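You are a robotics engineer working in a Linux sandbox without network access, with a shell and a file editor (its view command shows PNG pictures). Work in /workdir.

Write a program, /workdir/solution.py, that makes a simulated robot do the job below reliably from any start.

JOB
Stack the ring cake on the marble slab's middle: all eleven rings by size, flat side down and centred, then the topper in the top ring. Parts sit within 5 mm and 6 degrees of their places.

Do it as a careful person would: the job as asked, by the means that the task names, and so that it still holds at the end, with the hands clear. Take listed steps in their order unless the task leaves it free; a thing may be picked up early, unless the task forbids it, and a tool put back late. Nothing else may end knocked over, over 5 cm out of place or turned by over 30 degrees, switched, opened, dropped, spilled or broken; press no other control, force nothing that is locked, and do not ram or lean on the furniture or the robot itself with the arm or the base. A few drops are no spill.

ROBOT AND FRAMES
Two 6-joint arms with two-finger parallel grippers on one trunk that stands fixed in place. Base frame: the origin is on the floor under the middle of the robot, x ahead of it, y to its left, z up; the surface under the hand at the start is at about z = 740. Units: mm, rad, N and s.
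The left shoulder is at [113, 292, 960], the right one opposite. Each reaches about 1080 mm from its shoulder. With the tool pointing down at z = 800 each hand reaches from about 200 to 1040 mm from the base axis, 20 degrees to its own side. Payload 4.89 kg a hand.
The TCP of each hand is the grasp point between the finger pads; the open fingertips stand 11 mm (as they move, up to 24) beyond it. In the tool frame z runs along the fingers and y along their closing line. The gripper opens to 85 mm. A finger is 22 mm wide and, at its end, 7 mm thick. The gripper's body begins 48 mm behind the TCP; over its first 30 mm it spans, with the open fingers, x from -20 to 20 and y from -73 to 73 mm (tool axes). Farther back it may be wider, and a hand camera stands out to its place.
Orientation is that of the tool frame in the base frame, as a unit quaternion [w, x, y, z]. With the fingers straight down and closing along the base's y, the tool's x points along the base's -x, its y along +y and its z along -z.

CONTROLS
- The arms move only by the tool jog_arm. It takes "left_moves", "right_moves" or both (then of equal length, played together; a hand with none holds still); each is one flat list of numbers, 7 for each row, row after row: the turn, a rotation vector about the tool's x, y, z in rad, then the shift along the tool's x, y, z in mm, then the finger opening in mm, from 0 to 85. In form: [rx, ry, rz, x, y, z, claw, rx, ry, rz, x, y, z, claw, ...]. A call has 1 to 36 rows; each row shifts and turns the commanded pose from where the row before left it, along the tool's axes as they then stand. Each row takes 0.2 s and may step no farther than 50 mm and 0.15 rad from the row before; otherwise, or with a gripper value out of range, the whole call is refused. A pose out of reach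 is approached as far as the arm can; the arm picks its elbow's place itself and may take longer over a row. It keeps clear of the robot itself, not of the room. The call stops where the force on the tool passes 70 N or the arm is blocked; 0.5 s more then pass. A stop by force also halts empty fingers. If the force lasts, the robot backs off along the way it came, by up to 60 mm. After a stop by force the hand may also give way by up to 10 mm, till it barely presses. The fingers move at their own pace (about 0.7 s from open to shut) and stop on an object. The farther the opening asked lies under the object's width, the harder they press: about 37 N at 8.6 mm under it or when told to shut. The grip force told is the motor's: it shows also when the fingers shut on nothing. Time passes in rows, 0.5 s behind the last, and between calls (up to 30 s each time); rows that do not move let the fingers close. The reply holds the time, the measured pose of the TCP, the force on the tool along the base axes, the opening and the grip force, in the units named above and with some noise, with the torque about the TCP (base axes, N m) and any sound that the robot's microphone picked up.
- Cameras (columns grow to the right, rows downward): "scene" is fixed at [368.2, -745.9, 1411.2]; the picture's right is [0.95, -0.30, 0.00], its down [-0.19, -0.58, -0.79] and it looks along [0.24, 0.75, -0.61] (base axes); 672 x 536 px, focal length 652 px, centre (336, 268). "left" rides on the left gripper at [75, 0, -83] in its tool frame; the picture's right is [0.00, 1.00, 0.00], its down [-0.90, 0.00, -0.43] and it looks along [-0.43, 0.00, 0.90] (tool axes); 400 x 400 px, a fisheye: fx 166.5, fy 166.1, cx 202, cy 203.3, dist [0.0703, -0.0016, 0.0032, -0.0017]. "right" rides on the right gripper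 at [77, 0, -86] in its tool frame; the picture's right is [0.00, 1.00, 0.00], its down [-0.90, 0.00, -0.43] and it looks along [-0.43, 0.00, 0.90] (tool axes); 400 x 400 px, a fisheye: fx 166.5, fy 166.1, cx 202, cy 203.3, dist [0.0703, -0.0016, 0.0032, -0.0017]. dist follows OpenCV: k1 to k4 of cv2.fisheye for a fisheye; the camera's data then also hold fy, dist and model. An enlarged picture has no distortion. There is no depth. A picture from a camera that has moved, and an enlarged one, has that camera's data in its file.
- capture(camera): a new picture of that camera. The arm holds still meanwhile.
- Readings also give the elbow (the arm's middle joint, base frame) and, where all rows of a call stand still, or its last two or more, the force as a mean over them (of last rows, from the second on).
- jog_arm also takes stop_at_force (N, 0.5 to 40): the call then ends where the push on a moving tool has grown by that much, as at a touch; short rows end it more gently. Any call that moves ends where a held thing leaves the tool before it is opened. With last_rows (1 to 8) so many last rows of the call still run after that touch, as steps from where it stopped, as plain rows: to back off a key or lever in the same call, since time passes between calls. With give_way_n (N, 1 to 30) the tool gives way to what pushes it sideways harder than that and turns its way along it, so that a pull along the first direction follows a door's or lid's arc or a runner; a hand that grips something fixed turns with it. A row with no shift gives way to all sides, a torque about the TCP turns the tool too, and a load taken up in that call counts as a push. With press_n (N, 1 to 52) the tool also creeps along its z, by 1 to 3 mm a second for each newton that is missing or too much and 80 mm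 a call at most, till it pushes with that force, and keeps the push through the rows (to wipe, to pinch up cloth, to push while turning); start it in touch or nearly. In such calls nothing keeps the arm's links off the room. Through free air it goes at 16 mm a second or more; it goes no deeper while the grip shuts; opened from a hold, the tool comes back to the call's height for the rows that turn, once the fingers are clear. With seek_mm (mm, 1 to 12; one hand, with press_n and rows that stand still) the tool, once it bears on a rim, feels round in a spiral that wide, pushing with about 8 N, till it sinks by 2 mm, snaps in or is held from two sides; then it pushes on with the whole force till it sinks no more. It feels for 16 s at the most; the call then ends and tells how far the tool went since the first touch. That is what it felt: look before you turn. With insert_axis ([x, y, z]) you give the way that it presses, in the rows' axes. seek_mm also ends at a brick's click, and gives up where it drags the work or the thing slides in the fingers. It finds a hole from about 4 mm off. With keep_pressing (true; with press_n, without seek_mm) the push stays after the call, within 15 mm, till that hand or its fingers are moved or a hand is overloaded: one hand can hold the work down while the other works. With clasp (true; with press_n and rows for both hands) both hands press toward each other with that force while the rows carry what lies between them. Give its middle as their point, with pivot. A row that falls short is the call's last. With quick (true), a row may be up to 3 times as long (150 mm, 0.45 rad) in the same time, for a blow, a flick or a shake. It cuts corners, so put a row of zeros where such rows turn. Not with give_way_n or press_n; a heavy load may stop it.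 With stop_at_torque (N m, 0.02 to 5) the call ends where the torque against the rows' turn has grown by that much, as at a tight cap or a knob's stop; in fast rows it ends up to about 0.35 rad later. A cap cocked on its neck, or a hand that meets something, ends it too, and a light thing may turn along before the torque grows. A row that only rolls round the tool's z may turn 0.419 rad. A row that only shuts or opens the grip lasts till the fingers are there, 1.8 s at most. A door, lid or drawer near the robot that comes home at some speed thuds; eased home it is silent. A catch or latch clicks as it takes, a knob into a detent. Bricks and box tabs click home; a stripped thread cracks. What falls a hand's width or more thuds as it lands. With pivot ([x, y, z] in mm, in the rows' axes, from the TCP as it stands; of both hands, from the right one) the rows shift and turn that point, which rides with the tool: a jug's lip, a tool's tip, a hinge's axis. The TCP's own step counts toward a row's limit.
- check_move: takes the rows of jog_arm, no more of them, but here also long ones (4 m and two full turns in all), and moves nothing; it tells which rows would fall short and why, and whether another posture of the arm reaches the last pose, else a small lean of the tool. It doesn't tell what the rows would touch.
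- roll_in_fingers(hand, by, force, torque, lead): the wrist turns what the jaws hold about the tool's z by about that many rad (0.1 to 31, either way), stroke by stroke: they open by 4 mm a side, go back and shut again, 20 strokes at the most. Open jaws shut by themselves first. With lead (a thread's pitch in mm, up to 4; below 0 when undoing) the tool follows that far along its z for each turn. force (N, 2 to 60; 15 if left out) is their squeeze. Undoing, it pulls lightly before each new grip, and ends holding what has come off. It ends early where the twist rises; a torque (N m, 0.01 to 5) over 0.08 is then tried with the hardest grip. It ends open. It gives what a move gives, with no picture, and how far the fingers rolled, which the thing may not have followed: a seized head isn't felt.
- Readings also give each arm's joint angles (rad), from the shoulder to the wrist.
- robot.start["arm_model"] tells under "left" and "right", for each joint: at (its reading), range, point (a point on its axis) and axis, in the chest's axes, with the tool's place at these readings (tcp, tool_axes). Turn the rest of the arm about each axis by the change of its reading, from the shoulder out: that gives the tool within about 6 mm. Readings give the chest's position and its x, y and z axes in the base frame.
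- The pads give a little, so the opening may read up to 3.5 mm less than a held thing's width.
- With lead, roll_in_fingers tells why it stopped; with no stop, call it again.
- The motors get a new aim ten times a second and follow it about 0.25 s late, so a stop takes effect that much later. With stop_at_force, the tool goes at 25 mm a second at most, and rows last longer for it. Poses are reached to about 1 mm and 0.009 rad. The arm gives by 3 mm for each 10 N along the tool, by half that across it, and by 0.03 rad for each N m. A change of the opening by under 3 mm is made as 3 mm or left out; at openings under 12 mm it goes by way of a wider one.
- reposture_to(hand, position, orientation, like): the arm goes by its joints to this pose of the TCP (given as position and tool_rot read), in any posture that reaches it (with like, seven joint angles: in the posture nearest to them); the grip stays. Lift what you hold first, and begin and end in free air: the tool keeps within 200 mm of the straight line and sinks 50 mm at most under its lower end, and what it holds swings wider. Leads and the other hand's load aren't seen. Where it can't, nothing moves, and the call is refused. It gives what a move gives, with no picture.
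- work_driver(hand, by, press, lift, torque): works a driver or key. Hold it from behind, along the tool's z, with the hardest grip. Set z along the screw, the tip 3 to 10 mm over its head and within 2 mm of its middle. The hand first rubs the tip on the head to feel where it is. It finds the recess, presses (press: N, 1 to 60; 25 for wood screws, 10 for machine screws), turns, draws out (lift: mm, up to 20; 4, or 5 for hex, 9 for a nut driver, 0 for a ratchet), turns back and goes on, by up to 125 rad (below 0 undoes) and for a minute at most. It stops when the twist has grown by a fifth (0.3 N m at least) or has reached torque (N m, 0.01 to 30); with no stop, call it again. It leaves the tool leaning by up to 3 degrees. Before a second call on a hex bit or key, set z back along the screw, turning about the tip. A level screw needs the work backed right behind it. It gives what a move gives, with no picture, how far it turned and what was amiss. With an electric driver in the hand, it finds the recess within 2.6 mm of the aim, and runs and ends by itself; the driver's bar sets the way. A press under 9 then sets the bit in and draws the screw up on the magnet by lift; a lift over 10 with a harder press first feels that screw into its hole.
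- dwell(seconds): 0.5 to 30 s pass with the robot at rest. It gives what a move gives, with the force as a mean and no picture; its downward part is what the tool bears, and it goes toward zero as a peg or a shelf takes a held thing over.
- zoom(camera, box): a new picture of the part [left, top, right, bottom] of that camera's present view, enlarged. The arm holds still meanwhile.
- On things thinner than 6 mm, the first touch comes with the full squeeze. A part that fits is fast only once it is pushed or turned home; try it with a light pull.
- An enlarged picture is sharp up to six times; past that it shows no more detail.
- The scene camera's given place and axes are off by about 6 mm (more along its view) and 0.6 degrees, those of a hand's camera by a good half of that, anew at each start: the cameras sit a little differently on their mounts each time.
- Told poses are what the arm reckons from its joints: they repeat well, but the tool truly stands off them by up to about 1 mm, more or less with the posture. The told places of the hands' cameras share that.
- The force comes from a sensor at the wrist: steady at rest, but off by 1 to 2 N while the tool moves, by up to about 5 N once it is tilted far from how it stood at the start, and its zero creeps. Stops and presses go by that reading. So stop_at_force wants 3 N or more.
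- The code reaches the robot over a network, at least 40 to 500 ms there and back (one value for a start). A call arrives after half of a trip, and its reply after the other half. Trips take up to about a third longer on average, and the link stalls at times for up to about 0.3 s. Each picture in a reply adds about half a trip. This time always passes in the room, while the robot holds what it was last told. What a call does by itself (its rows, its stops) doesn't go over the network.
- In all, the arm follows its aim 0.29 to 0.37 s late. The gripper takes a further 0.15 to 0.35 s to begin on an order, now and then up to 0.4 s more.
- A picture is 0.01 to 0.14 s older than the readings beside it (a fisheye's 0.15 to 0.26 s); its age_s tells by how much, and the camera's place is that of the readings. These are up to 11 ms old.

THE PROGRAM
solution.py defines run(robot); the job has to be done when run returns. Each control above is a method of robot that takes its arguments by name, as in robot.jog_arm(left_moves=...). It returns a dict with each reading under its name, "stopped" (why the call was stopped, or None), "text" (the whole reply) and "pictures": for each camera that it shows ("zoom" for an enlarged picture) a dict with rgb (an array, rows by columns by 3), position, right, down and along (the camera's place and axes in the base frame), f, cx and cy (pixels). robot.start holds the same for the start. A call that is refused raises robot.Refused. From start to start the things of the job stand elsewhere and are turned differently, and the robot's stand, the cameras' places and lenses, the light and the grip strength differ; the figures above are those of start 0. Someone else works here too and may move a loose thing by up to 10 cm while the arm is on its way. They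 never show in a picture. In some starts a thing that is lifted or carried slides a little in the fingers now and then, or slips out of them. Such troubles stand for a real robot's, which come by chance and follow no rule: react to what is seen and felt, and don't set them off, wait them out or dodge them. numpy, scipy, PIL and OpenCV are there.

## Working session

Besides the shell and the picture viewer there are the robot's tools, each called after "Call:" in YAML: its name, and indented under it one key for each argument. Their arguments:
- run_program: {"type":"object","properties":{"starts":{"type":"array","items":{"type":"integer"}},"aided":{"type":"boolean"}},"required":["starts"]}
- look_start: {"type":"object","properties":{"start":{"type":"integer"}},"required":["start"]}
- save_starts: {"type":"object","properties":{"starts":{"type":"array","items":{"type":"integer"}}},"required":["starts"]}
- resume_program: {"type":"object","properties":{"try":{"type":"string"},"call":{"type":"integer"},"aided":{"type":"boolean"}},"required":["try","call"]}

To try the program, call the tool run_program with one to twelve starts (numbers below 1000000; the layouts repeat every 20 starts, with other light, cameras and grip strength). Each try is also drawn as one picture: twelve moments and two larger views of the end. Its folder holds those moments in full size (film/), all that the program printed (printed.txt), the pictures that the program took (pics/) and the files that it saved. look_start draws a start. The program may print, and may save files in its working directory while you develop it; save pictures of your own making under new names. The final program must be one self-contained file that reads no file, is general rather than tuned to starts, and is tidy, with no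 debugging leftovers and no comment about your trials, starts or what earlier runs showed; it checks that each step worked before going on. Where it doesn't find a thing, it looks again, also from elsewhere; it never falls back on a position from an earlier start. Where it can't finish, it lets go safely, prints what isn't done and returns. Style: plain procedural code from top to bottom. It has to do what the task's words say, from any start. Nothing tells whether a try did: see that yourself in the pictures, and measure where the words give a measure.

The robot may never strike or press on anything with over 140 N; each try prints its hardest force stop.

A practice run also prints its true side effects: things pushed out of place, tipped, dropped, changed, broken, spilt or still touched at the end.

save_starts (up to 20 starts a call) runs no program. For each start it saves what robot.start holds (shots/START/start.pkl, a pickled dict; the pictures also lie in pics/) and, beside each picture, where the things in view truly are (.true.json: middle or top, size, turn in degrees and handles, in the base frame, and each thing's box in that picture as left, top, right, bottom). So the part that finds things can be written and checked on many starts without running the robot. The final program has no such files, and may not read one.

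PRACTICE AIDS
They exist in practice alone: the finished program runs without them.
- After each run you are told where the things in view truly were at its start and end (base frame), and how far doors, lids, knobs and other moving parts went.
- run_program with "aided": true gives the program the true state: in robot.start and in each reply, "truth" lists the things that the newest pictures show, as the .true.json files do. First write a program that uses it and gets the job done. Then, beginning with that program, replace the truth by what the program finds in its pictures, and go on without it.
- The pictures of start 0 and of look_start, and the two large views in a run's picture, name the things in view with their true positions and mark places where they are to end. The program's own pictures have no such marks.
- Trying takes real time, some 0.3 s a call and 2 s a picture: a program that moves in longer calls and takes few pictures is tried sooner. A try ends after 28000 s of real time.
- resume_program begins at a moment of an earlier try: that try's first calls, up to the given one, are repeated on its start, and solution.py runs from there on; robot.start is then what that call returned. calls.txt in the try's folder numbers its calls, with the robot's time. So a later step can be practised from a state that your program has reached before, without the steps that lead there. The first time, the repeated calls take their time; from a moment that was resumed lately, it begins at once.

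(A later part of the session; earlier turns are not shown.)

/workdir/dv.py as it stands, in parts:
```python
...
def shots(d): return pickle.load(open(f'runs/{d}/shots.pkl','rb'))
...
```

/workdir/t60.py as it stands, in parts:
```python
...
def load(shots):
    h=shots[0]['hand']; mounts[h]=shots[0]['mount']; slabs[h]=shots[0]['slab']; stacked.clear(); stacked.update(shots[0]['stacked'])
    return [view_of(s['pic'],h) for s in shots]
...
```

```bash
cd /workdir; cat runs/035_start2/log.txt | cut -c1-230; ls runs/034* runs/036* -d; for i in 11 12; do echo "--- probe$i"; cat probe$i.py | cut -c1-200 | head -50; done
```

```text
130 distance 825.92
up None [array([-0.3,  0. , -0. ]), array([-0. , -0.5,  0.4])] [[0.019, 0.632, 0.0, 1.674, 2.208, 1.468, 0.838], [0.614, 0.731, 0.0, 1.735, 2.894, 1.48, -0.194]]
left floor True [ 0.2  0.1 -0. ]
right floor True [ 0.1 -0.5 -0.9]
  k 4 None l in 0.1 z -0.3 w30.4/0.2 r in 0.0 z -0.3 w30.1/0.0
  k 5 None l in 0.3 z -0.5 w30.4/0.0 r in 0.0 z -0.1 w30.1/0.1
  k 6 None l in 0.4 z -1.0 w30.4/0.1 r in 0.2 z -0.7 w30.1/0.1
  k 6.50 None l in 0.6 z -0.8 w30.4/0.0 r in 0.2 z -0.7 w30.1/0.2
  k 7 None l in 0.4 z -0.6 w30.4/0.0 r in -0.0 z -0.5 w30.1/0.1
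  k 7.50 None l in 0.3 z -0.5 w30.4/0.1 r in -0.1 z -0.6 w30.1/0.1
  k 8 None l in 1.1 z -0.3 w30.4/0.1 r in 0.2 z 0.9 w30.1/0.1
  k 8.50 None l in 0.6 z -0.7 w30.4/0.0 r in 0.0 z -0.1 w30.1/0.0
  k 9 None l in 1.1 z -0.7 w30.4/0.1 r in 0.7 z 0.4 w30.1/0.2
  k 10 None l in 1.5 z -0.6 w30.4/0.1 r in 1.1 z -0.4 w30.1/0.5
  k 11 None l in 1.4 z -0.7 w30.4/0.5 r in 0.9 z 0.0 w30.1/0.1
  k 12 None l in 2.2 z -0.5 w30.4/0.1 r in 1.6 z -0.4 w30.1/0.2
  k 14 None l in 3.7 z -1.1 w30.4/0.1 r in 3.6 z -0.4 w30.1/0.4
  lift None l in 2.7 z -0.9 w30.4/0.2 r in 2.0 z -0.9 w30.1/0.7 [-1. -1. -3.] 3 [130.0, 130.0, 16.0]
  about None l in -0.4 z -0.4 w30.4/0.1 r in -0.2 z -0.4 w30.1/0.2 [ -4.  -1. -35.] 0 [130.0, 130.0, 16.0]
  high None l in -0.1 z -0.2 w30.4/0.0 r in -0.2 z 0.4 w30.1/0.1 [ -4.  -1. -35.] 0 [130.0, 130.0, 16.0]
  after [-4. -1.  7.]
150 distance 1005.61
up None [array([-0.7,  0.2, -0. ]), array([0.5, 1.8, 0.1])] [[-0.166, 0.848, 0.0, 1.258, 2.0, 1.485, 0.656], [0.66, 1.047, 0.0, 1.066, 2.545, 1.503, -0.152]]
left floor True [-0.6  0.6  0.4]
right floor True [ 0.6  1.5 -0.9]
  k 4 None l in -0.2 z -0.8 w30.4/0.1 r in 0.2 z 0.4 w30.1/0.1
  k 5 None l in -0.1 z -0.8 w30.4/0.1 r in -0.0 z 0.3 w30.1/0.1
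  k 6 None l in 0.2 z -0.7 w30.4/0.0 r in 0.4 z -0.3 w30.1/0.1
  k 6.50 None l in 0.5 z -0.6 w30.4/0.1 r in 0.3 z -0.2 w30.1/0.1
  k 7 None l in 0.1 z -0.8 w30.4/0.2 r in 0.6 z -0.5 w30.1/0.1
  k 7.50 None l in -0.1 z -0.5 w30.4/0.0 r in 0.3 z -0.6 w30.1/0.1
  k 8 None l in 0.2 z -0.5 w30.4/0.2 r in 0.5 z -0.2 w30.1/0.1
  k 8.50 None l in 0.3 z -0.6 w30.4/0.0 r in 0.1 z 0.1 w30.1/0.0
  k 9 None l in 0.1 z -0.3 w30.4/0.0 r in 0.3 z 0.1 w30.1/0.0
  k 10 None l in 0.9 z -0.2 w30.4/0.1 r in 0.9 z 0.0 w30.1/0.0
  k 11 None l in 0.8 z -0.4 w30.4/0.1 r in 1.2 z 0.0 w30.1/0.0
  k 12 None l in 1.3 z -0.8 w30.4/0.0 r in 1.3 z -0.1 w30.1/0.1
  k 14 None l in 2.5 z -0.7 w30.4/0.2 r in 3.1 z -0.1 w30.1/0.1
  k 16 None l in 3.6 z -0.6 w30.4/0.0 r in 4.7 z -0.2 w30.1/0.3
  lift None l in 3.6 z -1.3 w30.4/0.1 r in 4.3 z -0.7 w30.1/0.3 [ 1.  0. -1.] 4 [150.0, 150.0, 16.0]
  about None l in 2.5 z -0.8 w30.4/0.0 r in 2.8 z -0.5 w30.1/0.3 [ 1. -1. -8.] 22 [150.0, 150.0, 16.0]
  high None l in -0.6 z -0.4 w30.4/0.0 r in 0.2 z -0.4 w30.1/0.1 [  7. -13. -35.] 0 [150.0, 150.0, 16.0]
  after [  6. -13.   7.]
140 distance 1048.34
up None [array([-1.4, -0.5, -2.1]), array([-0.7, -0. , -0. ])] [[0.7, 1.169, 0.0, 0.815, 2.417, 1.506, -0.145], [-0.23, 0.853, 0.0, 1.246, 1.981, 1.492, 0.618]]
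left floor True [-1.4  0.  -0.4]
right floor True [-0.3 -0.3 -0.8]
  k 4 None l in 0.6 z -0.1 w30.4/0.0 r in -0.5 z -0.1 w30.1/0.0
  k 5 None l in 0.5 z 0.0 w30.4/0.0 r in -0.3 z 0.4 w30.1/0.0
  k 6 None l in 0.2 z 0.2 w30.4/0.0 r in -0.2 z 0.0 w30.1/0.0
  k 6.50 None l in 0.1 z 0.2 w30.4/0.1 r in -0.4 z -0.1 w30.1/0.1
  k 7 None l in 0.1 z -0.1 w30.4/0.1 r in -0.2 z -0.1 w30.1/0.1
  k 7.50 None l in 0.4 z -0.2 w30.4/0.0 r in -0.0 z 0.2 w30.1/0.1
  k 8 None l in 0.1 z 0.3 w30.4/0.1 r in -0.3 z 0.0 w30.1/0.0
  k 8.50 None l in 0.5 z -0.2 w30.4/0.1 r in -0.0 z 0.0 w30.1/0.2
  k 9 None l in 0.3 z -0.3 w30.4/0.1 r in -0.2 z 0.3 w30.1/0.1
  k 10 None l in 0.7 z 0.2 w30.4/0.0 r in 0.0 z -0.1 w30.1/0.1
  k 11 None l in 1.0 z -0.1 w30.4/0.0 r in 0.8 z 0.4 w30.1/0.1
  k 12 None l in 1.4 z 0.1 w30.4/0.5 r in 1.2 z 0.5 w30.1/0.1
  k 14 None l in 2.5 z -0.1 w30.4/0.4 r in 2.2 z 0.9 w30.1/0.1
  k 16 None l in 3.2 z -0.3 w30.4/0.2 r in 3.5 z 1.5 w30.1/0.1
  lift None l in 2.5 z -0.7 w30.4/0.1 r in 1.8 z -0.6 w30.1/0.1 [ 0.  2. -8.] 23 [140.0, 140.0, 16.0]
  about None l in 0.2 z -0.1 w30.4/0.1 r in -0.3 z 0.0 w30.1/0.0 [-46.  50. -23.] 10 [140.0, 140.0, 16.0]
  high None l in -0.3 z -0.1 w30.4/0.1 r in -0.4 z 0.4 w30.1/0.0 [-46.  50. -23.] 10 [140.0, 140.0, 16.0]
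  after [-46.  50.  20.]
runs/034_start2
runs/034_start26
runs/034_start3
runs/034_start5
runs/036_start2
runs/036_start5
runs/036_start6
--- probe11
def strain(view, size, guess):
    def shape(v):
        lines = [(h, r + s * v[5], s) for h, r, s in outlines(size)]
        return np.array([v[0], v[1], 744]), np.array([[v[2] + v[3], v[4], 0], [v[4], v[2] - v[3], 0], [0, 0, 1]]), lines, None
    v, sh = fit([view], 'warm', shape, [*guess[:2], 1, 0, 0, 0], [30, 30, .2, .2, .2, 2], (9, 6, 3, 2), 0.03)
    return 200 * v[3:5]
rng = np.random.default_rng()
def trial(robot, hand, d, extra, s0):
    t = TRUTH[d]; foot = np.array([*t['centre'][:2], 744.])
    if t['tilt'] > 1: return None
    a = rng.uniform(0, np.pi); u = np.array([np.cos(a), np.sin(a), 0])
    ph = abs((np.degrees(a) - t['yaw'] + 11.25) % 22.5 - 11.25)
    g0 = 2 * (np.sqrt((d / 2 - 16) ** 2 - 121) - 7); pre = max(0, g0 - 13); cmd = min(85, g0 + extra)
    move(robot, hand, [leg(foot + (40 + tip_reach(pre)) * UP, axes_along(u), pre, 50), leg(), leg()])
    snap(robot, hand)
    if np.linalg.norm(TRUTH[d]['centre'][:2] - foot[:2]) > 2: return strain(look_down(robot, hand, TRUTH[d]['centre'], 960, 80), d, TRUTH[d]['centre'])
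    move(robot, hand, [leg(foot + (20 + tip_reach(pre)) * UP, step=12)])
    floor = touch_down(robot, hand, 26)
    p0 = np.array([*foot[:2], floor + 0.5 + tip_reach(pre)]); p = np.array([*foot[:2], floor + 0.5 + tip_reach(cmd)])
    st = move(robot, hand, [leg(p0), leg(opening=cmd), leg(), leg(p, step=3), leg(), leg(p + 4 * UP), leg(p + 35 * UP, step=10), leg(), leg()])
    o = '%d cmd %+.0f ph %.0f fl %.1f:' % (d, cmd - g0, ph, floor)
    def rd():
        snap(robot, hand, tag='held'); t = TRUTH[d]
        return ' w%+.1f/%.0f tilt %d %s' % (readings[hand + '_gripper_width'] - g0, readings[hand + '_finger_force'], t['tilt'], (aims[hand][1].T @ (t['centre'] - aims[hand][0]) - [0, 0, p[2] - floor 
    o += rd() + (' STOP' if st else '')
    if TRUTH[d]['centre'][2] > 757:
        q = p + 35 * UP
        st = move(robot, hand, [leg(q + (-25, 0, 0), step=25), leg(q + (25, 0, 0), step=25), leg(q + (0, 25, 0), step=25), leg(q + (0, -25, 0), step=25), leg(q, step=25), leg(q + 75 * UP, step=25), le
        o += ' |' + rd() + (' STOP' if st else '')
    t = TRUTH[d]
    if t['centre'][2] > 757:
        move(robot, hand, [leg(p0 + 8 * UP, step=11), leg(p0 + 1.5 * UP, step=3.3), leg(), leg(opening=pre), leg(), leg(p + 50 * UP, step=12)])
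    else: o += ' LOST'; move(robot, hand, [leg(opening=pre)])
    v = look_down(robot, hand, foot, 960, 80); t = TRUTH[d]; s = strain(v, d, t['centre'])
    log(o, 'moved %.0f' % np.linalg.norm(t['centre'][:2] - foot[:2]), 'dent %.1f' % np.linalg.norm(s - s0))
    SHOTS[:] = [x for x in SHOTS if x['tag'] == 'held']
    return s
def run(robot):
    learn(robot.start); robot = Spy(robot); readings.update(robot.start)
    for hand in SIDE:
        aims[hand] = (*measured_pose(hand), 85.0); mounts[hand] = np.zeros(6)
    for hand, ds in (('right', (120, 110, 90)), ('left', (130, 100, 80, 70))):
        make_room(robot, hand); look_down(robot, hand, (680, SIDE[hand] * 290), 1080)
        for d in ds:
            s = strain(look_down(robot, hand, TRUTH[d]['centre'], 960, 80), d, TRUTH[d]['centre'])
            for extra in EXTRAS:
                s = trial(robot, hand, d, extra, s)
                if s is None: break
    pickle.dump(SHOTS, open('shots.pkl', 'wb'))
EXTRAS = (4, 8, 8, 12)
--- probe12
def strain(view, size, guess):
    def shape(v):
        lines = [(h, r + s * v[5], s) for h, r, s in outlines(size)]
        return np.array([v[0], v[1], 744]), np.array([[v[2] + v[3], v[4], 0], [v[4], v[2] - v[3], 0], [0, 0, 1]]), lines, None
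    v, sh = fit([view], 'warm', shape, [*guess[:2], 1, 0, 0, 0], [30, 30, .2, .2, .2, 2], (9, 6, 3, 2), 0.03)
    return 200 * v[3:5]
rng = np.random.default_rng()
def trial(robot, hand, d, ph, cmd, view, s0):
    t = TRUTH[d]; foot = np.array([*t['centre'][:2], 744.])
    if t['tilt'] > 1: return None
    grip = dict(grips_for(d)[-1], tight=cmd)
    u = free_direction(view, foot, LEVEL, grip, TRIED[d][-2:]); TRIED[d].append(u)
    a = np.degrees(np.arctan2(u[1], u[0])); a = np.round((a - t['yaw']) / 22.5) * 22.5 + t['yaw'] + ph * rng.choice([-1, 1])
    u = np.array([np.cos(np.radians(a)), np.sin(np.radians(a)), 0])
    global log
    L = log; log = lambda *a: None
    held = pick(robot, hand, d, foot, LEVEL, grip, u)
    log = L
    o = '%d ph %.1f cmd %.1f:' % (d, ph, cmd)
    def rd():
        snap(robot, hand, tag='held'); t = TRUTH[d]
        return ' w%.1f/%.0f t%d' % (readings[hand + '_gripper_width'], readings[hand + '_finger_force'], t['tilt'])
    if held is not None:
        o += rd(); q = aims[hand][0]
        st = move(robot, hand, [leg(q + (-25, 0, 0), step=25), leg(q + (25, 0, 0), step=25), leg(q + (0, 25, 0), step=25), leg(q + (0, -25, 0), step=25), leg(q, step=25), leg(q + 75 * UP, step=25), le
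        o += ' |' + rd() + (' STOP' if st else '')
        L = log; log = lambda *a: None
        let_go(robot, hand, grip, q - 33.5 * UP)
        log = L
    else: o += ' NOPICK'; move(robot, hand, [leg(opening=grip['clear'])])
    v = look_down(robot, hand, TRUTH[d]['centre'], 960, 80, rng.uniform(-0.4, 0.4)); t = TRUTH[d]; s = strain(v, d, t['centre'])
    log(o, 'moved %.0f' % np.linalg.norm(t['centre'][:2] - foot[:2]), 'dent %.1f' % np.linalg.norm(s - s0))
    return v, s
TRIED = {d: [] for d in RINGS}
def run(robot):
    learn(robot.start); robot = Spy(robot); readings.update(robot.start)
    for hand in SIDE:
        aims[hand] = (*measured_pose(hand), 85.0); mounts[hand] = np.zeros(6)
    for hand, ds in (('right', (140,)), ('left', (150, 130))):
        calibrate(robot, hand); look_down(robot, hand, (680, SIDE[hand] * 290), 1080)
        for d in ds:
            v = look_down(robot, hand, TRUTH[d]['centre'], 960, 80); s = strain(v, d, TRUTH[d]['centre'])
            for ph, cmd in ((0, 12), (2, 12), (3.5, 12), (0, 12.6), (2, 12), (3.5, 12), (0, 12)):
                r = trial(robot, hand, d, ph, cmd, v, s)
                if r is None: break
                v, s = r
    pickle.dump([x for x in SHOTS if x['pic'].get('dist') is None], open('shots.pkl', 'wb'))
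```

```bash
cd /workdir; grep -H "^130 cmd" runs/0*/log.txt | cut -c1-200 | head -30; grep -H "^120 cmd" runs/0*/log.txt | cut -c1-200 | head -12; grep -l "chord\|hook" probe*.py exp*.py
```

```text
runs/019_start1/log.txt:130 cmd 12.0 ph 0: w14.1 F7.6|w13.7 F6.9|w13.7 F6.5|w13.7 F6.7 tilt 0 dz 34 -> [0. 0.] [130.0, 130.0] oval 0.987 sh 1.00
runs/019_start2/log.txt:130 cmd 10.5 ph 0: w13.3 F13.1|w12.7 F13.0|w12.7 F12.2|w12.7 F12.1 tilt 0 dz 34 -> [0. 0.] [130.0, 130.0] oval 0.951 sh 1.00
runs/019_start3/log.txt:130 cmd 10.5 ph 0: w13.6 F9.6|w13.2 F5.9|w13.2 F6.3|w13.2 F6.2 tilt 1 dz 33 -> [0. 0.] [130.0, 130.0] oval 0.941 sh 1.00
runs/019_start5/log.txt:130 cmd 11.0 ph 0: w13.3 F7.4|w12.7 F7.1|w12.7 F6.7|w12.7 F6.6 tilt 0 dz 34 -> [0. 0.] [130.0, 130.0] oval 0.924 sh 1.00
runs/020_start6/log.txt:130 cmd 13.0 gap 4.0 floor 744.2: w14.7 F14.7|w14.1 F7.8|w14.1 F6.8|w14.1 F7.0|w14.1 F6.9|w14.1 F6.1|w14.1 F6.7|w14.1 F6.8
runs/020_start6/log.txt:130 cmd 13.0 gap 4.0 floor 744.3: w14.7 F13.4|w14.1 F5.5|w14.1 F5.8|w14.1 F5.5|w14.1 F5.4|w14.1 F5.3|w14.1 F5.9|w14.1 F5.9
runs/020_start6/log.txt:130 cmd 13.0 gap 2.0 floor 743.9: w14.1 F7.8|w14.1 F7.2|w14.1 F6.4|w14.1 F5.9|w14.1 F9.8|w14.1 F3.7|w13.7 F3.7|w13.7 F3.0
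runs/020_start6/log.txt:130 cmd 13.0 gap 2.0 floor 744.0: w15.1 F0.0 STOP|w13.7 F5.8|w13.7 F5.3|w13.7 F4.3|w13.7 F4.2|w13.7 F4.1|w13.7 F4.6|w13.2 F4.5
runs/020_start6/log.txt:130 cmd 13.0 gap 0.0 floor 744.2: w12.8 F3.2 STOP|w13.2 F2.3|w13.7 F1.7|w13.7 F2.3|w13.7 F2.4|w13.7 F1.9|w13.2 F1.7|w13.2 F2.4
runs/020_start6/log.txt:130 cmd 13.0 gap -0.7 floor 744.0: w14.5 F5.9 STOP|w13.7 F3.7|w13.7 F3.5|w13.7 F2.2|w13.7 F2.6|w13.7 F2.9|w13.7 F3.1|w13.7 F3.0
runs/021_start7/log.txt:130 cmd 13.0 ph 0 AIR: w14.1 F5.7|w14.1 F5.8|w14.1 F5.6|w14.1 F4.8|w14.1 F5.3|w14.1 F5.8 tilt 1 dz 24 [0. 0.]
runs/021_start7/log.txt:130 cmd 13.0 ph 6 AIR: w14.1 F4.7|w14.1 F4.6|w14.1 F4.4|w13.4 F4.7|w14.1 F5.3|w13.4 F4.7 tilt 2 dz 23 [ 0. -1.]
runs/021_start7/log.txt:130 cmd 12.0 ph 0 sup: w14.7 F17.3|w13.4 F6.6|w13.4 F7.4|w13.4 F6.6|w13.4 F6.9|w13.4 F6.8 tilt 0 dz 0 [1. 0.]
runs/021_start7/log.txt:130 cmd 12.0 ph 9 sup: w13.1 F5.7|w13.1 F4.4|w13.1 F4.4|w13.1 F4.2|w13.1 F3.8|w13.1 F4.5 tilt 1 dz 0 [-4.  7.]
runs/021_start7/log.txt:130 cmd 13.0 ph 6 sup: w14.4 F4.6 STOP|w13.4 F3.6|w13.4 F3.3|w13.4 F3.1|w13.4 F3.0|w13.4 F2.8 tilt 0 dz 0 [-10.  -7.]
runs/021_start7/log.txt:130 cmd 13.0 ph 3 AIR: w14.1 F0.0|w12.8 F0.2|w12.8 F0.1|w12.8 F0.0|w12.8 F0.1|w12.8 F0.0 tilt 0 dz 0 [2. 4.]
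runs/022_start1/log.txt:130 cmd 13.0>14.2 ph 6: w15.2 F4.7|w14.8 F3.3|w14.8 F2.1|w14.8 F2.3|w14.4 F2.5|w14.4 F2.3|w14.4 F2.1|w14.4 F2.3|w14.4 F2.8|w14.4 F2.3 [-1. -1.]
runs/022_start1/log.txt:130 cmd 13.0>14.2 ph 9: w15.2 F3.3|w14.8 F2.1|w14.4 F2.1|w14.4 F1.3|w14.4 F1.2|w14.4 F1.8|w14.4 F1.6|w14.4 F1.5|w14.4 F1.4|w14.4 F1.3 [-1. -1.]
runs/022_start1/log.txt:130 cmd 12.2>13.4 ph 6: w22.9 F0.6|w14.4 F0.7|w14.4 F0.6|w14.4 F0.8|w14.1 F1.0|w14.1 F0.8|w14.1 F1.1|w14.1 F0.8|w14.1 F0.9|w14.1 F0.5 [0. 4.]
runs/022_start1/log.txt:130 cmd 12.2>13.4 ph 9: w14.4 F2.1|w14.1 F1.8|w14.1 F1.3|w14.1 F1.2|w14.1 F1.0|w14.1 F1.0|w14.1 F1.1|w14.1 F1.8|w14.1 F0.9|w14.1 F1.5 [-4. -7.]
runs/022_start1/log.txt:130 cmd 13.0>13.0 ph 6: w14.4 F6.9|w14.1 F4.5|w11.8 F29.2|w14.4 F7.6|w13.7 F27.8|w14.8 F7.8|w13.7 F5.8|w22.9 F0.1|w14.1 F9.2|w23.3 F0.0 [1. 1.]
runs/031_start2/log.txt:130 cmd +2 ph 5 fl 744.0: w+2.2/0 tilt 0 [ 1  0 35] LOST moved 1 dent 0.0
runs/031_start2/log.txt:130 cmd +4 ph 6 fl 744.3: w+3.7/0 tilt 0 [ 0  1 35] LOST moved 1 dent 0.1
runs/031_start2/log.txt:130 cmd +4 ph 11 fl 744.1: w+3.7/0 tilt 0 [ 0  1 35] LOST moved 1 dent 0.0
runs/031_start2/log.txt:130 cmd +4 ph 11 fl 743.9: w+3.7/0 tilt 0 [ 0  0 35] LOST moved 0 dent 0.0
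runs/031_start4/log.txt:130 cmd +2 ph 3 fl 744.2: w+1.8/0 tilt 0 [ 0  0 35] LOST moved 0 dent 0.0
runs/031_start4/log.txt:130 cmd +4 ph 0 fl 744.1: w+3.6/0 tilt 0 [ 0  0 35] LOST moved 0 dent 0.0
runs/031_start4/log.txt:130 cmd +4 ph 5 fl 744.2: w+3.6/0 tilt 0 [-1  0 35] LOST moved 1 dent 0.0
runs/031_start4/log.txt:130 cmd +4 ph 4 fl 744.0: w+3.6/0 tilt 0 [ 0  0 35] LOST moved 0 dent 0.0
runs/032_start2/log.txt:130 cmd +4 ph 4 fl 744.3: w+3.7/0 tilt 0 [ 1  1 35] LOST moved 1 dent 0.1
runs/019_start1/log.txt:120 cmd 11.0 ph 0: w13.7 F10.4|w12.9 F8.6|w12.9 F8.6|w12.9 F6.2 tilt 1 dz 34 -> [1. 0.] [120.0, 120.0] oval 0.948 sh 0.92
runs/019_start2/log.txt:120 cmd 11.5 ph 0: w13.6 F11.3|w13.3 F9.9|w13.3 F10.0|w13.3 F9.5 tilt 0 dz 34 -> [ 0. -1.] [120.0, 120.0] oval 0.964 sh 0.92
runs/019_start3/log.txt:120 cmd 11.5 ph 0: w14.4 F8.0|w14.0 F6.4|w13.6 F6.2|w13.6 F6.3 tilt 0 dz 34 -> [-1.  0.] [120.0, 120.0] oval 1.007 sh 0.99
runs/019_start5/log.txt:120 cmd 12.0 ph 0: w13.5 F6.6|w13.5 F6.6|w13.5 F6.5|w13.5 F6.6 tilt 1 dz 34 -> [0. 0.] [120.0, 120.0] oval 1.006 sh 0.86
runs/020_start6/log.txt:120 cmd 13.0 gap 4.0 floor 744.9: w14.7 F14.1|w14.1 F6.1|w14.1 F5.7|w14.1 F5.9|w14.1 F6.8|w14.1 F6.3|w14.1 F5.7|w14.1 F6.1
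runs/020_start6/log.txt:120 cmd 13.0 gap 4.0 floor 744.8: w14.5 F13.9|w14.1 F5.2|w14.1 F5.5|w14.1 F5.9|w14.1 F5.5|w14.1 F5.9|w14.1 F5.6|w14.1 F5.6
runs/020_start6/log.txt:120 cmd 13.0 gap 2.0 floor 744.8: w14.1 F8.2|w14.1 F4.5|w14.5 F5.4|w14.5 F4.7|w14.5 F4.6|w14.1 F4.3|w14.5 F5.3|w14.5 F4.8
runs/020_start6/log.txt:120 cmd 13.0 gap 2.0 floor 744.9: w14.7 F7.6|w14.1 F6.1|w14.1 F5.9|w14.1 F6.0|w14.1 F5.6|w14.1 F5.4|w14.1 F5.9|w14.1 F5.5
runs/020_start6/log.txt:120 cmd 13.0 gap 0.0 floor 744.8: w14.1 F6.2|w14.1 F5.1|w14.1 F5.4|w14.1 F5.5|w14.1 F5.9|w14.1 F4.9|w14.1 F5.8|w14.1 F5.6
runs/020_start6/log.txt:120 cmd 13.0 gap -0.7 floor 745.0: w14.1 F7.4|w14.1 F5.9|w22.9 F0.0|w14.1 F2.5|w14.1 F2.2|w14.1 F2.0|w14.1 F2.2|w14.1 F1.3
runs/021_start7/log.txt:120 cmd 13.0 ph 0 AIR: w14.1 F4.3|w14.4 F4.7|w14.4 F4.9|w14.4 F5.3|w14.4 F4.8|w14.4 F5.2 tilt 0 dz 25 [0. 0.]
runs/021_start7/log.txt:120 cmd 13.0 ph 6 AIR: w12.2 F0.1|w13.1 F0.0|w13.1 F0.1|w13.1 F0.1|w13.1 F0.1|w13.1 F0.1 tilt 0 dz 0 [ 0. -3.]
```

```bash
cd /workdir; for d in runs/00[2-9]_* runs/0[12][0-9]_*; do f=$d/printed.txt; [ -s $d/log.txt ] && f=$d/log.txt; echo "${d#runs/}: $(grep -v '^$' $f | sed -n '2p' | cut -c1-130)"; done | awk -F_ '!s[$1]++'
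```

```text
002_start0: {'position': array([ 368.2, -745.9, 1411.2]), 'right': array([ 0.9532, -0.3024,  0.    ]), 'down': array([-0.1851, -0.5835, -0.790
003_start0: clock: 1.9
004_start0: right go [ 568. -183.  770.] err [0.9 0.  0.6] [0. 0. 0.] w 34.4 F 0.0 [0.4, -0.2, 0.6] [0.04, 0.05, 0.03] t 3.3 None []
005_start0: left go [680. 499. 830.] err [ 0.1  0.3 -0.2] [-0.004  0.     0.   ] w 30.5 F 0.2 [-0.1, -0.1, 0.0] [-0.01, 0.0, -0.01] t 1.7 None
006_start0: left go [756 432 880] err [-0.2  0.8  0.3] [-0.002  0.     0.   ] w 30.5 F 0.1 [-0.1, -0.3, -0.5] [0.02, -0.02, -0.01] t 2.6 None 
007_start0: left go [680.  502.9 821.3] err [-0.2  0.1  0.4] [ 0.0023  0.0016 -0.0042] w 26.0 F 0.2 [-0.8, 0.1, -0.8] [-0.07, -0.09, 0.02] t 1
008_start0: right go [ 714.  -167.7  818.8] err [-0.2  0.2 -0. ] [0.    0.    0.002] w 28.3 F 0.1 [-0.1, 0.1, 0.6] [-0.02, -0.02, 0.04] t 2.3 
009_start0:   free 20 dt 1.0 w 19.9 F 0.1  ["right joints allow a turn about the tool's z of: [2.618, -3.491]"]
010_start0: ===== right 110 14 dwell 0.7   t1.4 w14.8 F2.1 |  t1.1 w14.3 F1.4 |  t1.2 w14.3 F1.5 |  t1.1 w14.3 F1.3 |  t1.2 w14.3 F1.1 |  t1.1
011_start1:        [([750.0, -321.0, 791.0], [140.0, 140.0, 16.0], 1)] w13.7 F6.8|
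012_start1: == left 150 12 dir 260 cl 25: touch 768.3 [0.6, 0.0, 1.0] w13.7 F8.7|8.3 w13.7 F8.7|8.3 w13.7 F8.7|8.3 w13.7 F8.7|8.3 w13.7 F8.7|8
013_start1: 
014_start1: 210 w15.2 F9.3|w14.1 F4.9|w14.1 F4.2|w13.7 F3.7|w22.9 F0.1|
015_start1: right 140 cmd 12 ph 6: w13.7 F6.8|w13.3 F5.8|w13.3 F6.6|w13.3 F6.2| tilt 2 dz 82.0 w13.3 F6.2| -> [140.0, 140.0] [0. 1. 0.] -1.0 0
016_start1: right 120 gc 62.9 g 65.9 press 1: w65.9 F0.0 1.7|tip 2.5| tilt 0 dz 0.0  -> [0. 0. 0.] 0
017_start0: 
018_start1: slab touch 757.27
019_start1: 140 cmd 11.5 ph 0: w13.7 F9.6|w13.3 F9.0|w13.3 F8.5|w12.9 F7.1 tilt 1 dz 33 -> [1. 0.] [140.0, 140.0] oval 0.939 sh 0.94
020_start6: 140 cmd 13.0 gap 4.0 floor 744.8: w14.1 F7.0|w14.1 F6.7|w14.1 F6.4|w14.1 F6.6|w14.1 F5.9|w14.1 F6.4|w14.1 F6.7|w14.1 F6.5
021_start7: 120 cmd 13.0 ph 6 AIR: w12.2 F0.1|w13.1 F0.0|w13.1 F0.1|w13.1 F0.1|w13.1 F0.1|w13.1 F0.1 tilt 0 dz 0 [ 0. -3.]
022_start1: 140 cmd 13.0>14.2 ph 9: w13.7 F2.1|w13.7 F1.8|w13.7 F1.4|w13.7 F2.0|w13.7 F1.8|w13.7 F1.7|w13.7 F1.4|w13.7 F1.4|w13.7 F2.6|w14.1 F
023_start1: 140 V1 cmd 12.0 ph 2: w13.7 F7.3|w13.7 F7.4 tilt 1 dz 34 moved 1 dent 1.2 z 752.00
024_start2: right calib [-2.3  0.1  2. ] [-6.8  1.3  0.7] share 1.00 err [-1.2 -0.9]
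025_start11: 60 S0.77 cmd 46.1 ph 8 fl 743.6: w48.0 F7.6|w48.0 F7.5 tilt 0 dz 32 moved 1 dent 0.1 cum 0.9
026_start2: None 
027_start2: 60 cmd 50.4 lift 1: 2.10 w52.1 F5.7 | 6.50 w50.5 F2.8 z 752.0
028_start2: 60 air 1.5s +0.1/0 +0.1/0 +0.1/0
029_start2: 140 20>12 ph 8 2.6s +1.3/7 +1.3/5 -0.5/34 -0.5/0
```

```bash
cd /workdir; cat > solution.py <<'E'
import numpy as np, pickle
def run(robot):
    print(robot.start['right_gripper_width'], robot.start['right_position'], robot.start['clock'])
    r = robot.jog_arm(right_moves=[0.0]*6+[20.2]+([0.0]*6+[12.4]))
    print(r['clock'], r['right_gripper_width'], r['right_finger_force'], r['stopped'])
    P=[]
    for k in range(36):
        c = robot.capture(camera='right'); P.append(c['pictures']['right']['rgb'])
        t=[t for t in c.get('truth',[]) if t['name']=='cake ring' and t['size'][0]>125 and t['centre'][1]<-300]
        print(k, c.get('clock'), [(x['centre'],x['size'],x['tilt'],x['yaw']) for x in t])
    r=robot.dwell(seconds=0.5); print(r['clock'], r['right_gripper_width'], r['right_finger_force'])
    pickle.dump(P,open('P.pkl','wb'))
E
```

```text
(no output)
```

Call:
resume_program:
  try: "092_start229"
  call: 61
  aided: true

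```text
start 229: the program ran to its end; ended at 136 s after 38 calls; force stops 0; side effects: cake ring1 broken; cake ring1 is still touched; picture: runs/093_start229/film.png
truly, at the start (base frame, mm): marble cake slab middle [635.0, -14.0, 749.0], turned -93.0 degrees; cake ring middle [746.0, 325.0, 752.0], turned 90.0 degrees; cake ring middle [730.0, -383.0, 752.0], turned 124.0 degrees; cake ring middle [622.0, 195.0, 752.0], turned 170.0 degrees; cake ring middle [615.0, -230.0, 752.0], turned -156.0 degrees; cake ring middle [762.0, -236.0, 752.0], turned -116.0 degrees; cake ring middle [770.0, 175.0, 752.0], turned -70.0 degrees; cake ring middle [592.0, -402.0, 752.0], turned -36.0 degrees; cake ring middle [600.0, 355.0, 752.0], turned 10.0 degrees; cake ring middle [746.0, 325.0, 752.0], turned 50.0 degrees; cake ring middle [730.0, -383.0, 752.0], turned 84.0 degrees; cake ring middle [622.0, 195.0, 752.0], turned 130.0 degrees; chocolate topper middle [551.0, -313.0, 765.0], turned 84.0 degrees; black baking sheet middle [677.0, -311.0, 744.0], turned -96.0 degrees; grey baking sheet middle [688.0, 265.0, 744.0], turned -90.0 degrees; ring cake leaflet middle [974.0, 37.0, 873.0], turned -87.0 degrees
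truly, at the end (base frame, mm): marble cake slab middle [635.0, -14.0, 749.0], turned -93.0 degrees; cake ring middle [636.0, -14.0, 766.0], turned 90.0 degrees; cake ring middle [729.0, -382.0, 752.0], turned 123.0 degrees; cake ring middle [622.0, 195.0, 752.0], turned 170.0 degrees; cake ring middle [615.0, -230.0, 752.0], turned -156.0 degrees; cake ring middle [762.0, -235.0, 752.0], turned -116.0 degrees; cake ring middle [770.0, 175.0, 752.0], turned -70.0 degrees; cake ring middle [592.0, -402.0, 752.0], turned -36.0 degrees; cake ring middle [600.0, 355.0, 752.0], turned 10.0 degrees; cake ring middle [746.0, 325.0, 752.0], turned 50.0 degrees; cake ring middle [733.0, -375.0, 752.0], turned 83.0 degrees; cake ring middle [622.0, 195.0, 752.0], turned 130.0 degrees; chocolate topper middle [551.0, -313.0, 765.0], turned 84.0 degrees; black baking sheet middle [677.0, -311.0, 744.0], turned -96.0 degrees; grey baking sheet middle [688.0, 265.0, 744.0], turned -90.0 degrees; white prep bowl middle [704.0, -747.0, 758.0], turned 90.0 degrees
20.0 [762.3, -331.2, 768.7] 122.2
123.7 15.3 14.4 None
0 None [([728.0, -382.0, 752.0], [140.0, 140.0, 16.0], 0, 123.0)]
1 None [([728.0, -382.0, 752.0], [140.0, 140.0, 16.0], 0, 123.0)]
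2 None [([728.0, -382.0, 752.0], [140.0, 140.0, 16.0], 0, 123.0)]
3 None [([728.0, -382.0, 752.0], [140.0, 140.0, 16.0], 0, 123.0)]
4 None [([728.0, -382.0, 752.0], [140.0, 140.0, 16.0], 0, 123.0)]
5 None [([728.0, -382.0, 752.0], [140.0, 140.0, 16.0], 0, 123.0)]
6 None [([728.0, -382.0, 752.0], [140.0, 140.0, 16.0], 0, 123.0)]
7 None [([728.0, -383.0, 752.0], [140.0, 140.0, 16.0], 0, 123.0)]
8 None [([728.0, -382.0, 752.0], [140.0, 140.0, 16.0], 0, 123.0)]
9 None [([728.0, -382.0, 752.0], [140.0, 140.0, 16.0], 0, 123.0)]
10 None [([728.0, -382.0, 752.0], [140.0, 140.0, 16.0], 0, 123.0)]
11 None [([728.0, -382.0, 752.0], [140.0, 140.0, 16.0], 0, 123.0)]
12 None [([728.0, -382.0, 752.0], [140.0, 140.0, 16.0], 0, 123.0)]
13 None [([728.0, -382.0, 752.0], [140.0, 140.0, 16.0], 0, 123.0)]
14 None [([728.0, -382.0, 752.0], [140.0, 140.0, 16.0], 0, 123.0)]
15 None [([729.0, -383.0, 752.0], [140.0, 140.0, 16.0], 0, 123.0)]
16 None [([729.0, -383.0, 752.0], [140.0, 140.0, 16.0], 0, 123.0)]
17 None [([728.0, -382.0, 752.0], [140.0, 140.0, 16.0], 0, 123.0)]
18 None [([728.0, -382.0, 752.0], [140.0, 140.0, 16.0], 0, 123.0)]
19 None [([728.0, -382.0, 752.0], [140.0, 140.0, 16.0], 0, 123.0)]
20 None [([729.0, -382.0, 752.0], [140.0, 140.0, 16.0], 0, 123.0)]
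21 None [([729.0, -382.0, 752.0], [140.0, 140.0, 16.0], 0, 123.0)]
22 None [([729.0, -382.0, 752.0], [140.0, 140.0, 16.0], 0, 123.0)]
23 None [([728.0, -382.0, 752.0], [140.0, 140.0, 16.0], 0, 123.0)]
24 None [([728.0, -382.0, 752.0], [140.0, 140.0, 16.0], 0, 123.0)]
25 None [([729.0, -382.0, 752.0], [140.0, 140.0, 16.0], 0, 123.0)]
26 None [([729.0, -382.0, 752.0], [140.0, 140.0, 16.0], 0, 123.0)]
27 None [([729.0, -382.0, 752.0], [140.0, 140.0, 16.0], 0, 123.0)]
28 None [([729.0, -382.0, 752.0], [140.0, 140.0, 16.0], 0, 123.0)]
29 None [([729.0, -382.0, 752.0], [140.0, 140.0, 16.0], 0, 123.0)]
30 None [([729.0, -382.0, 752.0], [140.0, 140.0, 16.0], 0, 123.0)]
31 None [([729.0, -382.0, 752.0], [140.0, 140.0, 16.0], 0, 123.0)]
32 None [([729.0, -382.0, 752.0], [140.0, 140.0, 16.0], 0, 123.0)]
33 None [([729.0, -382.0, 752.0], [140.0, 140.0, 16.0], 0, 123.0)]
34 None [([729.0, -382.0, 752.0], [140.0, 140.0, 16.0], 0, 123.0)]
35 None [([729.0, -382.0, 752.0], [140.0, 140.0, 16.0], 0, 123.0)]
135.4 21.6 1.4
```

```bash
cd /workdir; cat > t63.py <<'E'
import pickle,numpy as np,cv2,sys
P=pickle.load(open(f'runs/{sys.argv[1]}/P.pkl','rb'))
T=[cv2.resize(p[120:290,40:250],None,fx=1.0,fy=1.0).copy() for p in P]
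for k,t in enumerate(T): cv2.putText(t,str(k),(2,14),0,.5,(0,255,0))
cv2.imwrite('/tmp/a.png',np.vstack([np.hstack(T[i:i+6]) for i in range(0,36,6)])[...,::-1])
E
python3 t63.py 093_start229
```

```text
(no output)
```

View /tmp/a.png

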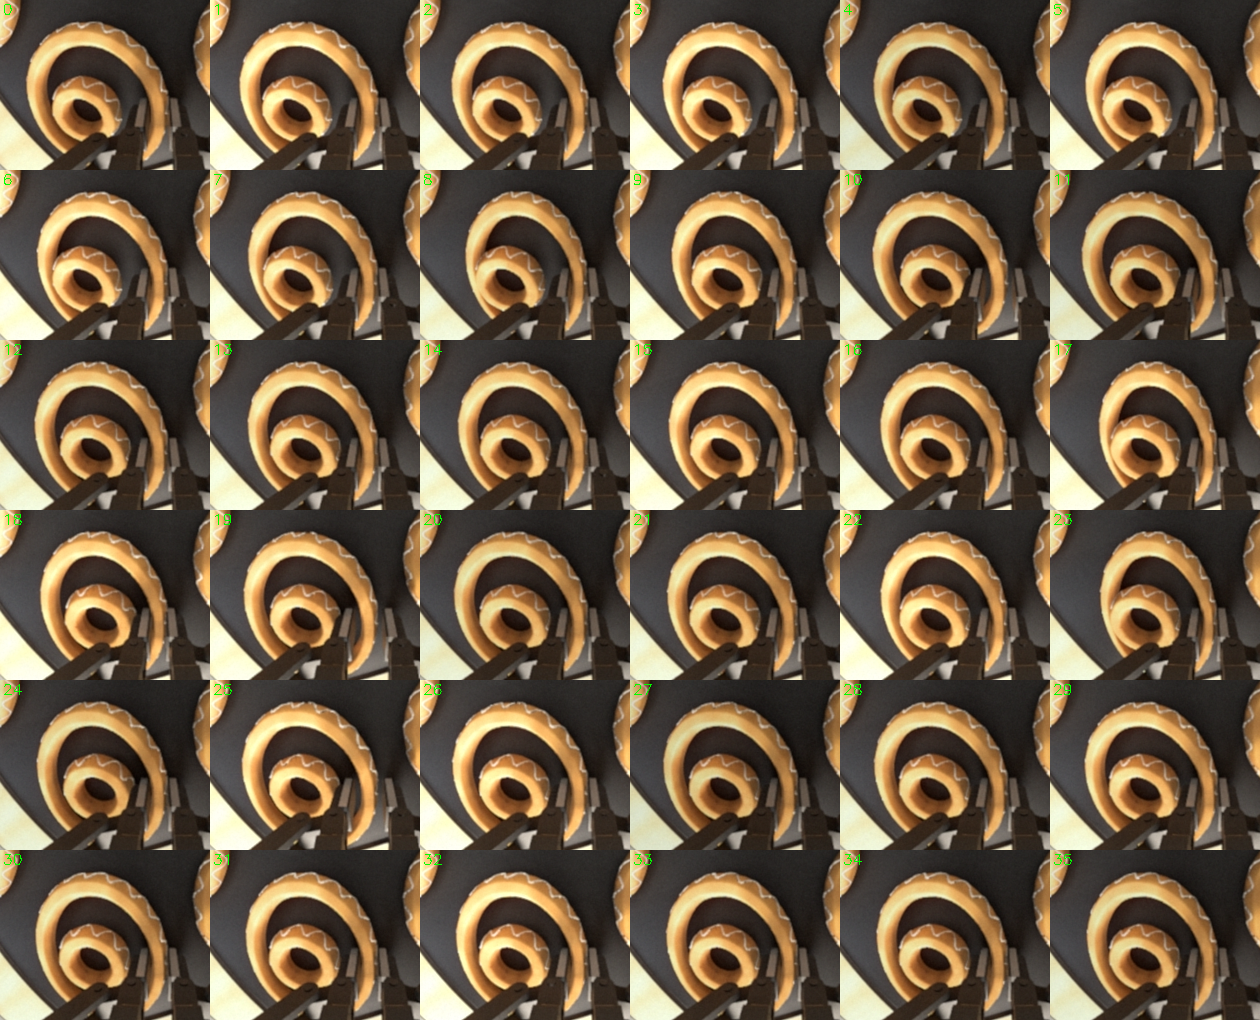

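```bash
cd /workdir; cat > t64.py <<'E'
import pickle,numpy as np,cv2,sys
P=pickle.load(open(f'runs/{sys.argv[1]}/P.pkl','rb'))
def edge(p):
    a=p[183:191,50:100].astype(float); w=((a[...,0]-a[...,2])).mean(0); k=np.argmax(w>60)
    return 50+k-1+(60-w[k-1])/(w[k]-w[k-1])
print(' '.join('%d:%.1f'%(k,edge(p)) for k,p in enumerate(P)))
S=pickle.load(open('runs/092_start229/shots.pkl','rb'))
T=[cv2.resize(P[k][205:275,160:240],None,fx=2.6,fy=2.6,interpolation=cv2.INTER_CUBIC) for k in range(12)]
cv2.imwrite('/tmp/a.png',np.vstack([np.hstack(T[:6]),np.hstack(T[6:])])[...,::-1])
E
python3 t64.py 093_start229; grep -h settle runs/092_start22[245]/log.txt | head -24 | tr '\n' ' '
```

```text
0:68.6 1:71.8 2:74.0 3:75.1 4:76.4 5:77.7 6:79.3 7:80.4 8:87.5 9:83.8 10:74.8 11:74.4 12:76.8 13:80.0 14:80.5 15:81.2 16:82.6 17:90.9 18:82.0 19:75.9 20:76.7 21:79.5 22:82.8 23:92.5 24:79.1 25:74.1 26:74.7 27:76.1 28:76.7 29:77.1 30:77.8 31:78.2 32:78.5 33:78.9 34:79.4 35:79.7
  settle w54.0 F2.5   settle w45.2 F1.1   settle w45.2 F1.3   settle w47.2 F0.0   settle w46.0 F1.6   settle w46.0 F1.5   settle w35.2 F3.4   settle w35.2 F3.0   settle w54.3 F2.2   settle w45.6 F1.6   settle w35.3 F2.1   settle w54.1 F2.1   settle w45.4 F1.1   settle w35.2 F2.1 
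```

View /tmp/a.png

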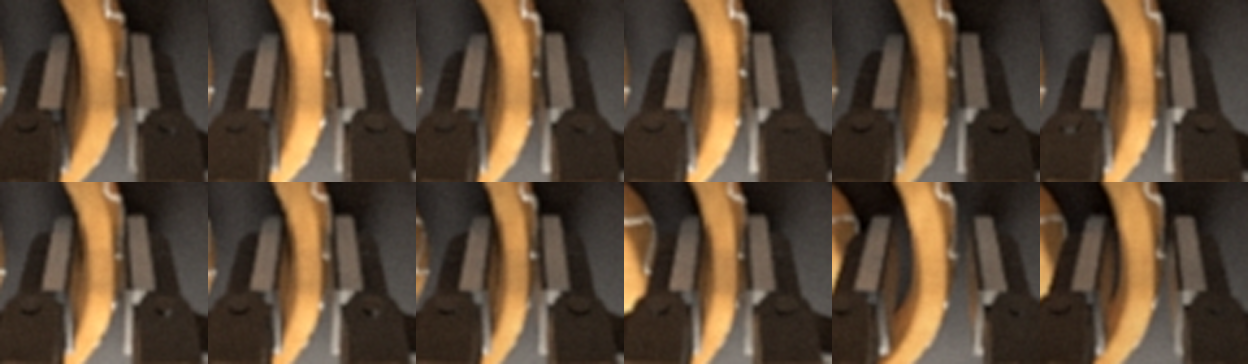

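```bash
cd /workdir; cat > solution.py <<'E'
import numpy as np
H='right'
def run(robot):
    def jog(cs):
        rows=[[0,0,0,0,0,0.004*(-1)**k,c] for k,c in enumerate(cs)]
        return robot.jog_arm(**{H+'_moves':[float(v) for row in rows for v in row]})
    def s(r): return '%.1f/%.1f%s'%(r[H+'_gripper_width'],r[H+'_finger_force'],'!' if r['stopped'] else '')
    def opened(): robot.jog_arm(**{H+'_moves':[0.]*6+[20.2]}); robot.dwell(seconds=2.0)
    for name,seq,first in (('ramp',[14.4]*3+[14.0,13.6,13.2,12.8]+[12.4]*8,1),('ramp',[14.4]*3+[14.0,13.6,13.2,12.8]+[12.4]*8,1),('plain',[12.4]*9,1),('plain',[12.4]*9,1)):
        out=[]
        for n in range(first,len(seq)+1):
            r=jog(seq[:n]); out.append('%d:%s'%(n,s(r))); opened()
        print(name,' '.join(out))
E
```

```text
(no output)
```

Call:
resume_program:
  try: "092_start229"
  call: 61

```text
start 229: the program ran to its end; ended at 447 s after 144 calls; force stops 0; side effects: none; picture: runs/094_start229/film.png
truly, at the start (base frame, mm): marble cake slab middle [635.0, -14.0, 749.0], turned -93.0 degrees; cake ring middle [746.0, 325.0, 752.0], turned 90.0 degrees; cake ring middle [730.0, -383.0, 752.0], turned 124.0 degrees; cake ring middle [622.0, 195.0, 752.0], turned 170.0 degrees; cake ring middle [615.0, -230.0, 752.0], turned -156.0 degrees; cake ring middle [762.0, -236.0, 752.0], turned -116.0 degrees; cake ring middle [770.0, 175.0, 752.0], turned -70.0 degrees; cake ring middle [592.0, -402.0, 752.0], turned -36.0 degrees; cake ring middle [600.0, 355.0, 752.0], turned 10.0 degrees; cake ring middle [746.0, 325.0, 752.0], turned 50.0 degrees; cake ring middle [730.0, -383.0, 752.0], turned 84.0 degrees; cake ring middle [622.0, 195.0, 752.0], turned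 130.0 degrees; chocolate topper middle [551.0, -313.0, 765.0], turned 84.0 degrees; black baking sheet middle [677.0, -311.0, 744.0], turned -96.0 degrees; grey baking sheet middle [688.0, 265.0, 744.0], turned -90.0 degrees; ring cake leaflet middle [974.0, 37.0, 873.0], turned -87.0 degrees
truly, at the end (base frame, mm): marble cake slab middle [635.0, -14.0, 749.0], turned -93.0 degrees; cake ring middle [636.0, -14.0, 766.0], turned 90.0 degrees; cake ring middle [728.0, -383.0, 752.0], turned 123.0 degrees; cake ring middle [622.0, 195.0, 752.0], turned 170.0 degrees; cake ring middle [615.0, -230.0, 752.0], turned -156.0 degrees; cake ring middle [762.0, -235.0, 752.0], turned -116.0 degrees; cake ring middle [770.0, 175.0, 752.0], turned -70.0 degrees; cake ring middle [592.0, -402.0, 752.0], turned -36.0 degrees; cake ring middle [600.0, 355.0, 752.0], turned 10.0 degrees; cake ring middle [746.0, 325.0, 752.0], turned 50.0 degrees; cake ring middle [730.0, -382.0, 752.0], turned 84.0 degrees; cake ring middle [622.0, 195.0, 752.0], turned 130.0 degrees; chocolate topper middle [551.0, -313.0, 765.0], turned 84.0 degrees; black baking sheet middle [677.0, -311.0, 744.0], turned -96.0 degrees; grey baking sheet middle [688.0, 265.0, 744.0], turned -90.0 degrees; white prep bowl middle [704.0, -747.0, 758.0], turned 90.0 degrees
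ramp 1:16.0/7.1 2:16.0/5.0 3:15.5/6.7 4:15.5/4.9 5:15.3/6.7 6:14.8/7.5 7:14.8/6.6 8:14.4/8.0 9:14.0/6.9 10:14.4/7.2 11:14.0/7.5 12:13.6/5.8 13:13.6/6.6 14:13.6/6.2 15:14.0/5.8
ramp 1:16.0/4.7 2:15.3/4.8 3:24.4/0.1 4:15.5/3.4 5:14.8/7.5 6:14.4/7.1 7:14.4/5.6 8:13.6/7.2 9:13.6/7.6 10:14.0/7.6 11:13.6/6.8 12:13.6/6.8 13:13.6/6.6 14:13.6/6.0 15:14.0/4.0
plain 1:15.3/12.2 2:14.8/10.9 3:14.4/9.3 4:14.0/8.5 5:14.0/8.2 6:14.0/8.0 7:13.6/7.6 8:13.6/7.2 9:13.6/7.0
plain 1:14.8/11.6 2:14.8/10.9 3:14.4/9.6 4:14.4/9.1 5:14.0/8.3 6:14.0/8.0 7:14.0/7.5 8:13.6/7.1 9:13.6/6.1
```

```bash
cd /workdir; cat > solution.py <<'E'
import numpy as np
H='right'
def run(robot):
    def jog(cs,shift):
        rows=[[0,0,0,0,0,shift*(-1)**k,c] for k,c in enumerate(cs)]
        return robot.jog_arm(**{H+'_moves':[float(v) for row in rows for v in row]})
    def s(r): return '%.1f/%.0f%s'%(r[H+'_gripper_width'],r[H+'_finger_force'],'!' if r['stopped'] else '')
    def opened(): robot.jog_arm(**{H+'_moves':[0.]*6+[20.2]}); robot.dwell(seconds=2.0)
    for name,seq,shift in (('moving',[20.2]+[12.4]*4,0.004),('pure',[20.2]+[12.4]*4,0.0)):
        out=[]
        for n in range(20):
            r=jog(seq,shift); d=robot.dwell(seconds=0.5); out.append(s(r)+','+s(d)); opened()
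        print(name,' '.join(out))
E
```

```text
(no output)
```

Call:
resume_program:
  try: "092_start229"
  call: 61

```text
start 229: the program ran to its end; ended at 430 s after 160 calls; force stops 0; side effects: cake ring1 broken; picture: runs/095_start229/film.png
truly, at the start (base frame, mm): marble cake slab middle [635.0, -14.0, 749.0], turned -93.0 degrees; cake ring middle [746.0, 325.0, 752.0], turned 90.0 degrees; cake ring middle [730.0, -383.0, 752.0], turned 124.0 degrees; cake ring middle [622.0, 195.0, 752.0], turned 170.0 degrees; cake ring middle [615.0, -230.0, 752.0], turned -156.0 degrees; cake ring middle [762.0, -236.0, 752.0], turned -116.0 degrees; cake ring middle [770.0, 175.0, 752.0], turned -70.0 degrees; cake ring middle [592.0, -402.0, 752.0], turned -36.0 degrees; cake ring middle [600.0, 355.0, 752.0], turned 10.0 degrees; cake ring middle [746.0, 325.0, 752.0], turned 50.0 degrees; cake ring middle [730.0, -383.0, 752.0], turned 84.0 degrees; cake ring middle [622.0, 195.0, 752.0], turned 130.0 degrees; chocolate topper middle [551.0, -313.0, 765.0], turned 84.0 degrees; black baking sheet middle [677.0, -311.0, 744.0], turned -96.0 degrees; grey baking sheet middle [688.0, 265.0, 744.0], turned -90.0 degrees; ring cake leaflet middle [974.0, 37.0, 873.0], turned -87.0 degrees
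truly, at the end (base frame, mm): marble cake slab middle [635.0, -14.0, 749.0], turned -93.0 degrees; cake ring middle [636.0, -14.0, 766.0], turned 90.0 degrees; cake ring middle [729.0, -381.0, 752.0], turned 123.0 degrees; cake ring middle [622.0, 195.0, 752.0], turned 170.0 degrees; cake ring middle [615.0, -230.0, 752.0], turned -156.0 degrees; cake ring middle [762.0, -235.0, 752.0], turned -116.0 degrees; cake ring middle [770.0, 175.0, 752.0], turned -70.0 degrees; cake ring middle [592.0, -402.0, 752.0], turned -36.0 degrees; cake ring middle [600.0, 355.0, 752.0], turned 10.0 degrees; cake ring middle [746.0, 325.0, 752.0], turned 50.0 degrees; cake ring middle [735.0, -374.0, 752.0], turned 91.0 degrees; cake ring middle [622.0, 195.0, 752.0], turned 130.0 degrees; chocolate topper middle [551.0, -313.0, 765.0], turned 84.0 degrees; black baking sheet middle [677.0, -311.0, 744.0], turned -96.0 degrees; grey baking sheet middle [688.0, 265.0, 744.0], turned -90.0 degrees; white prep bowl middle [704.0, -747.0, 758.0], turned 90.0 degrees
moving 14.4/11,13.2/13 14.0/9,13.2/11 13.6/7,12.7/5 13.2/4,14.0/6 13.6/5,13.2/3 13.6/4,13.2/3 13.6/5,13.2/4 13.2/4,12.7/4 14.0/0,13.2/4 13.2/4,13.2/3 14.8/2!,13.2/3 13.2/4,12.7/3 13.6/5!,13.2/3 19.6/2!,13.2/3 13.2/4,13.2/3 16.0/0,13.6/3 13.2/4,13.2/3 14.4/1!,12.7/2 21.1/1!,13.2/3 13.2/4,12.7/2
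pure 22.4/0!,13.2/2 13.2/3,12.7/2 13.6/3!,13.2/2 13.2/4,12.7/3 13.6/3!,13.2/3 22.0/1!,13.2/2 13.2/3,12.7/2 13.6/2!,13.2/2 13.2/4,12.7/2 16.0/2!,12.7/2 13.2/1!,13.2/1 13.2/3,12.7/2 19.2/0!,12.7/2 13.2/1!,13.2/2 20.4/1!,13.2/2 13.2/4,12.7/2 13.2/2!,13.2/1 13.2/4,12.7/2 22.4/0!,19.6/0 13.2/3,12.7/2
```

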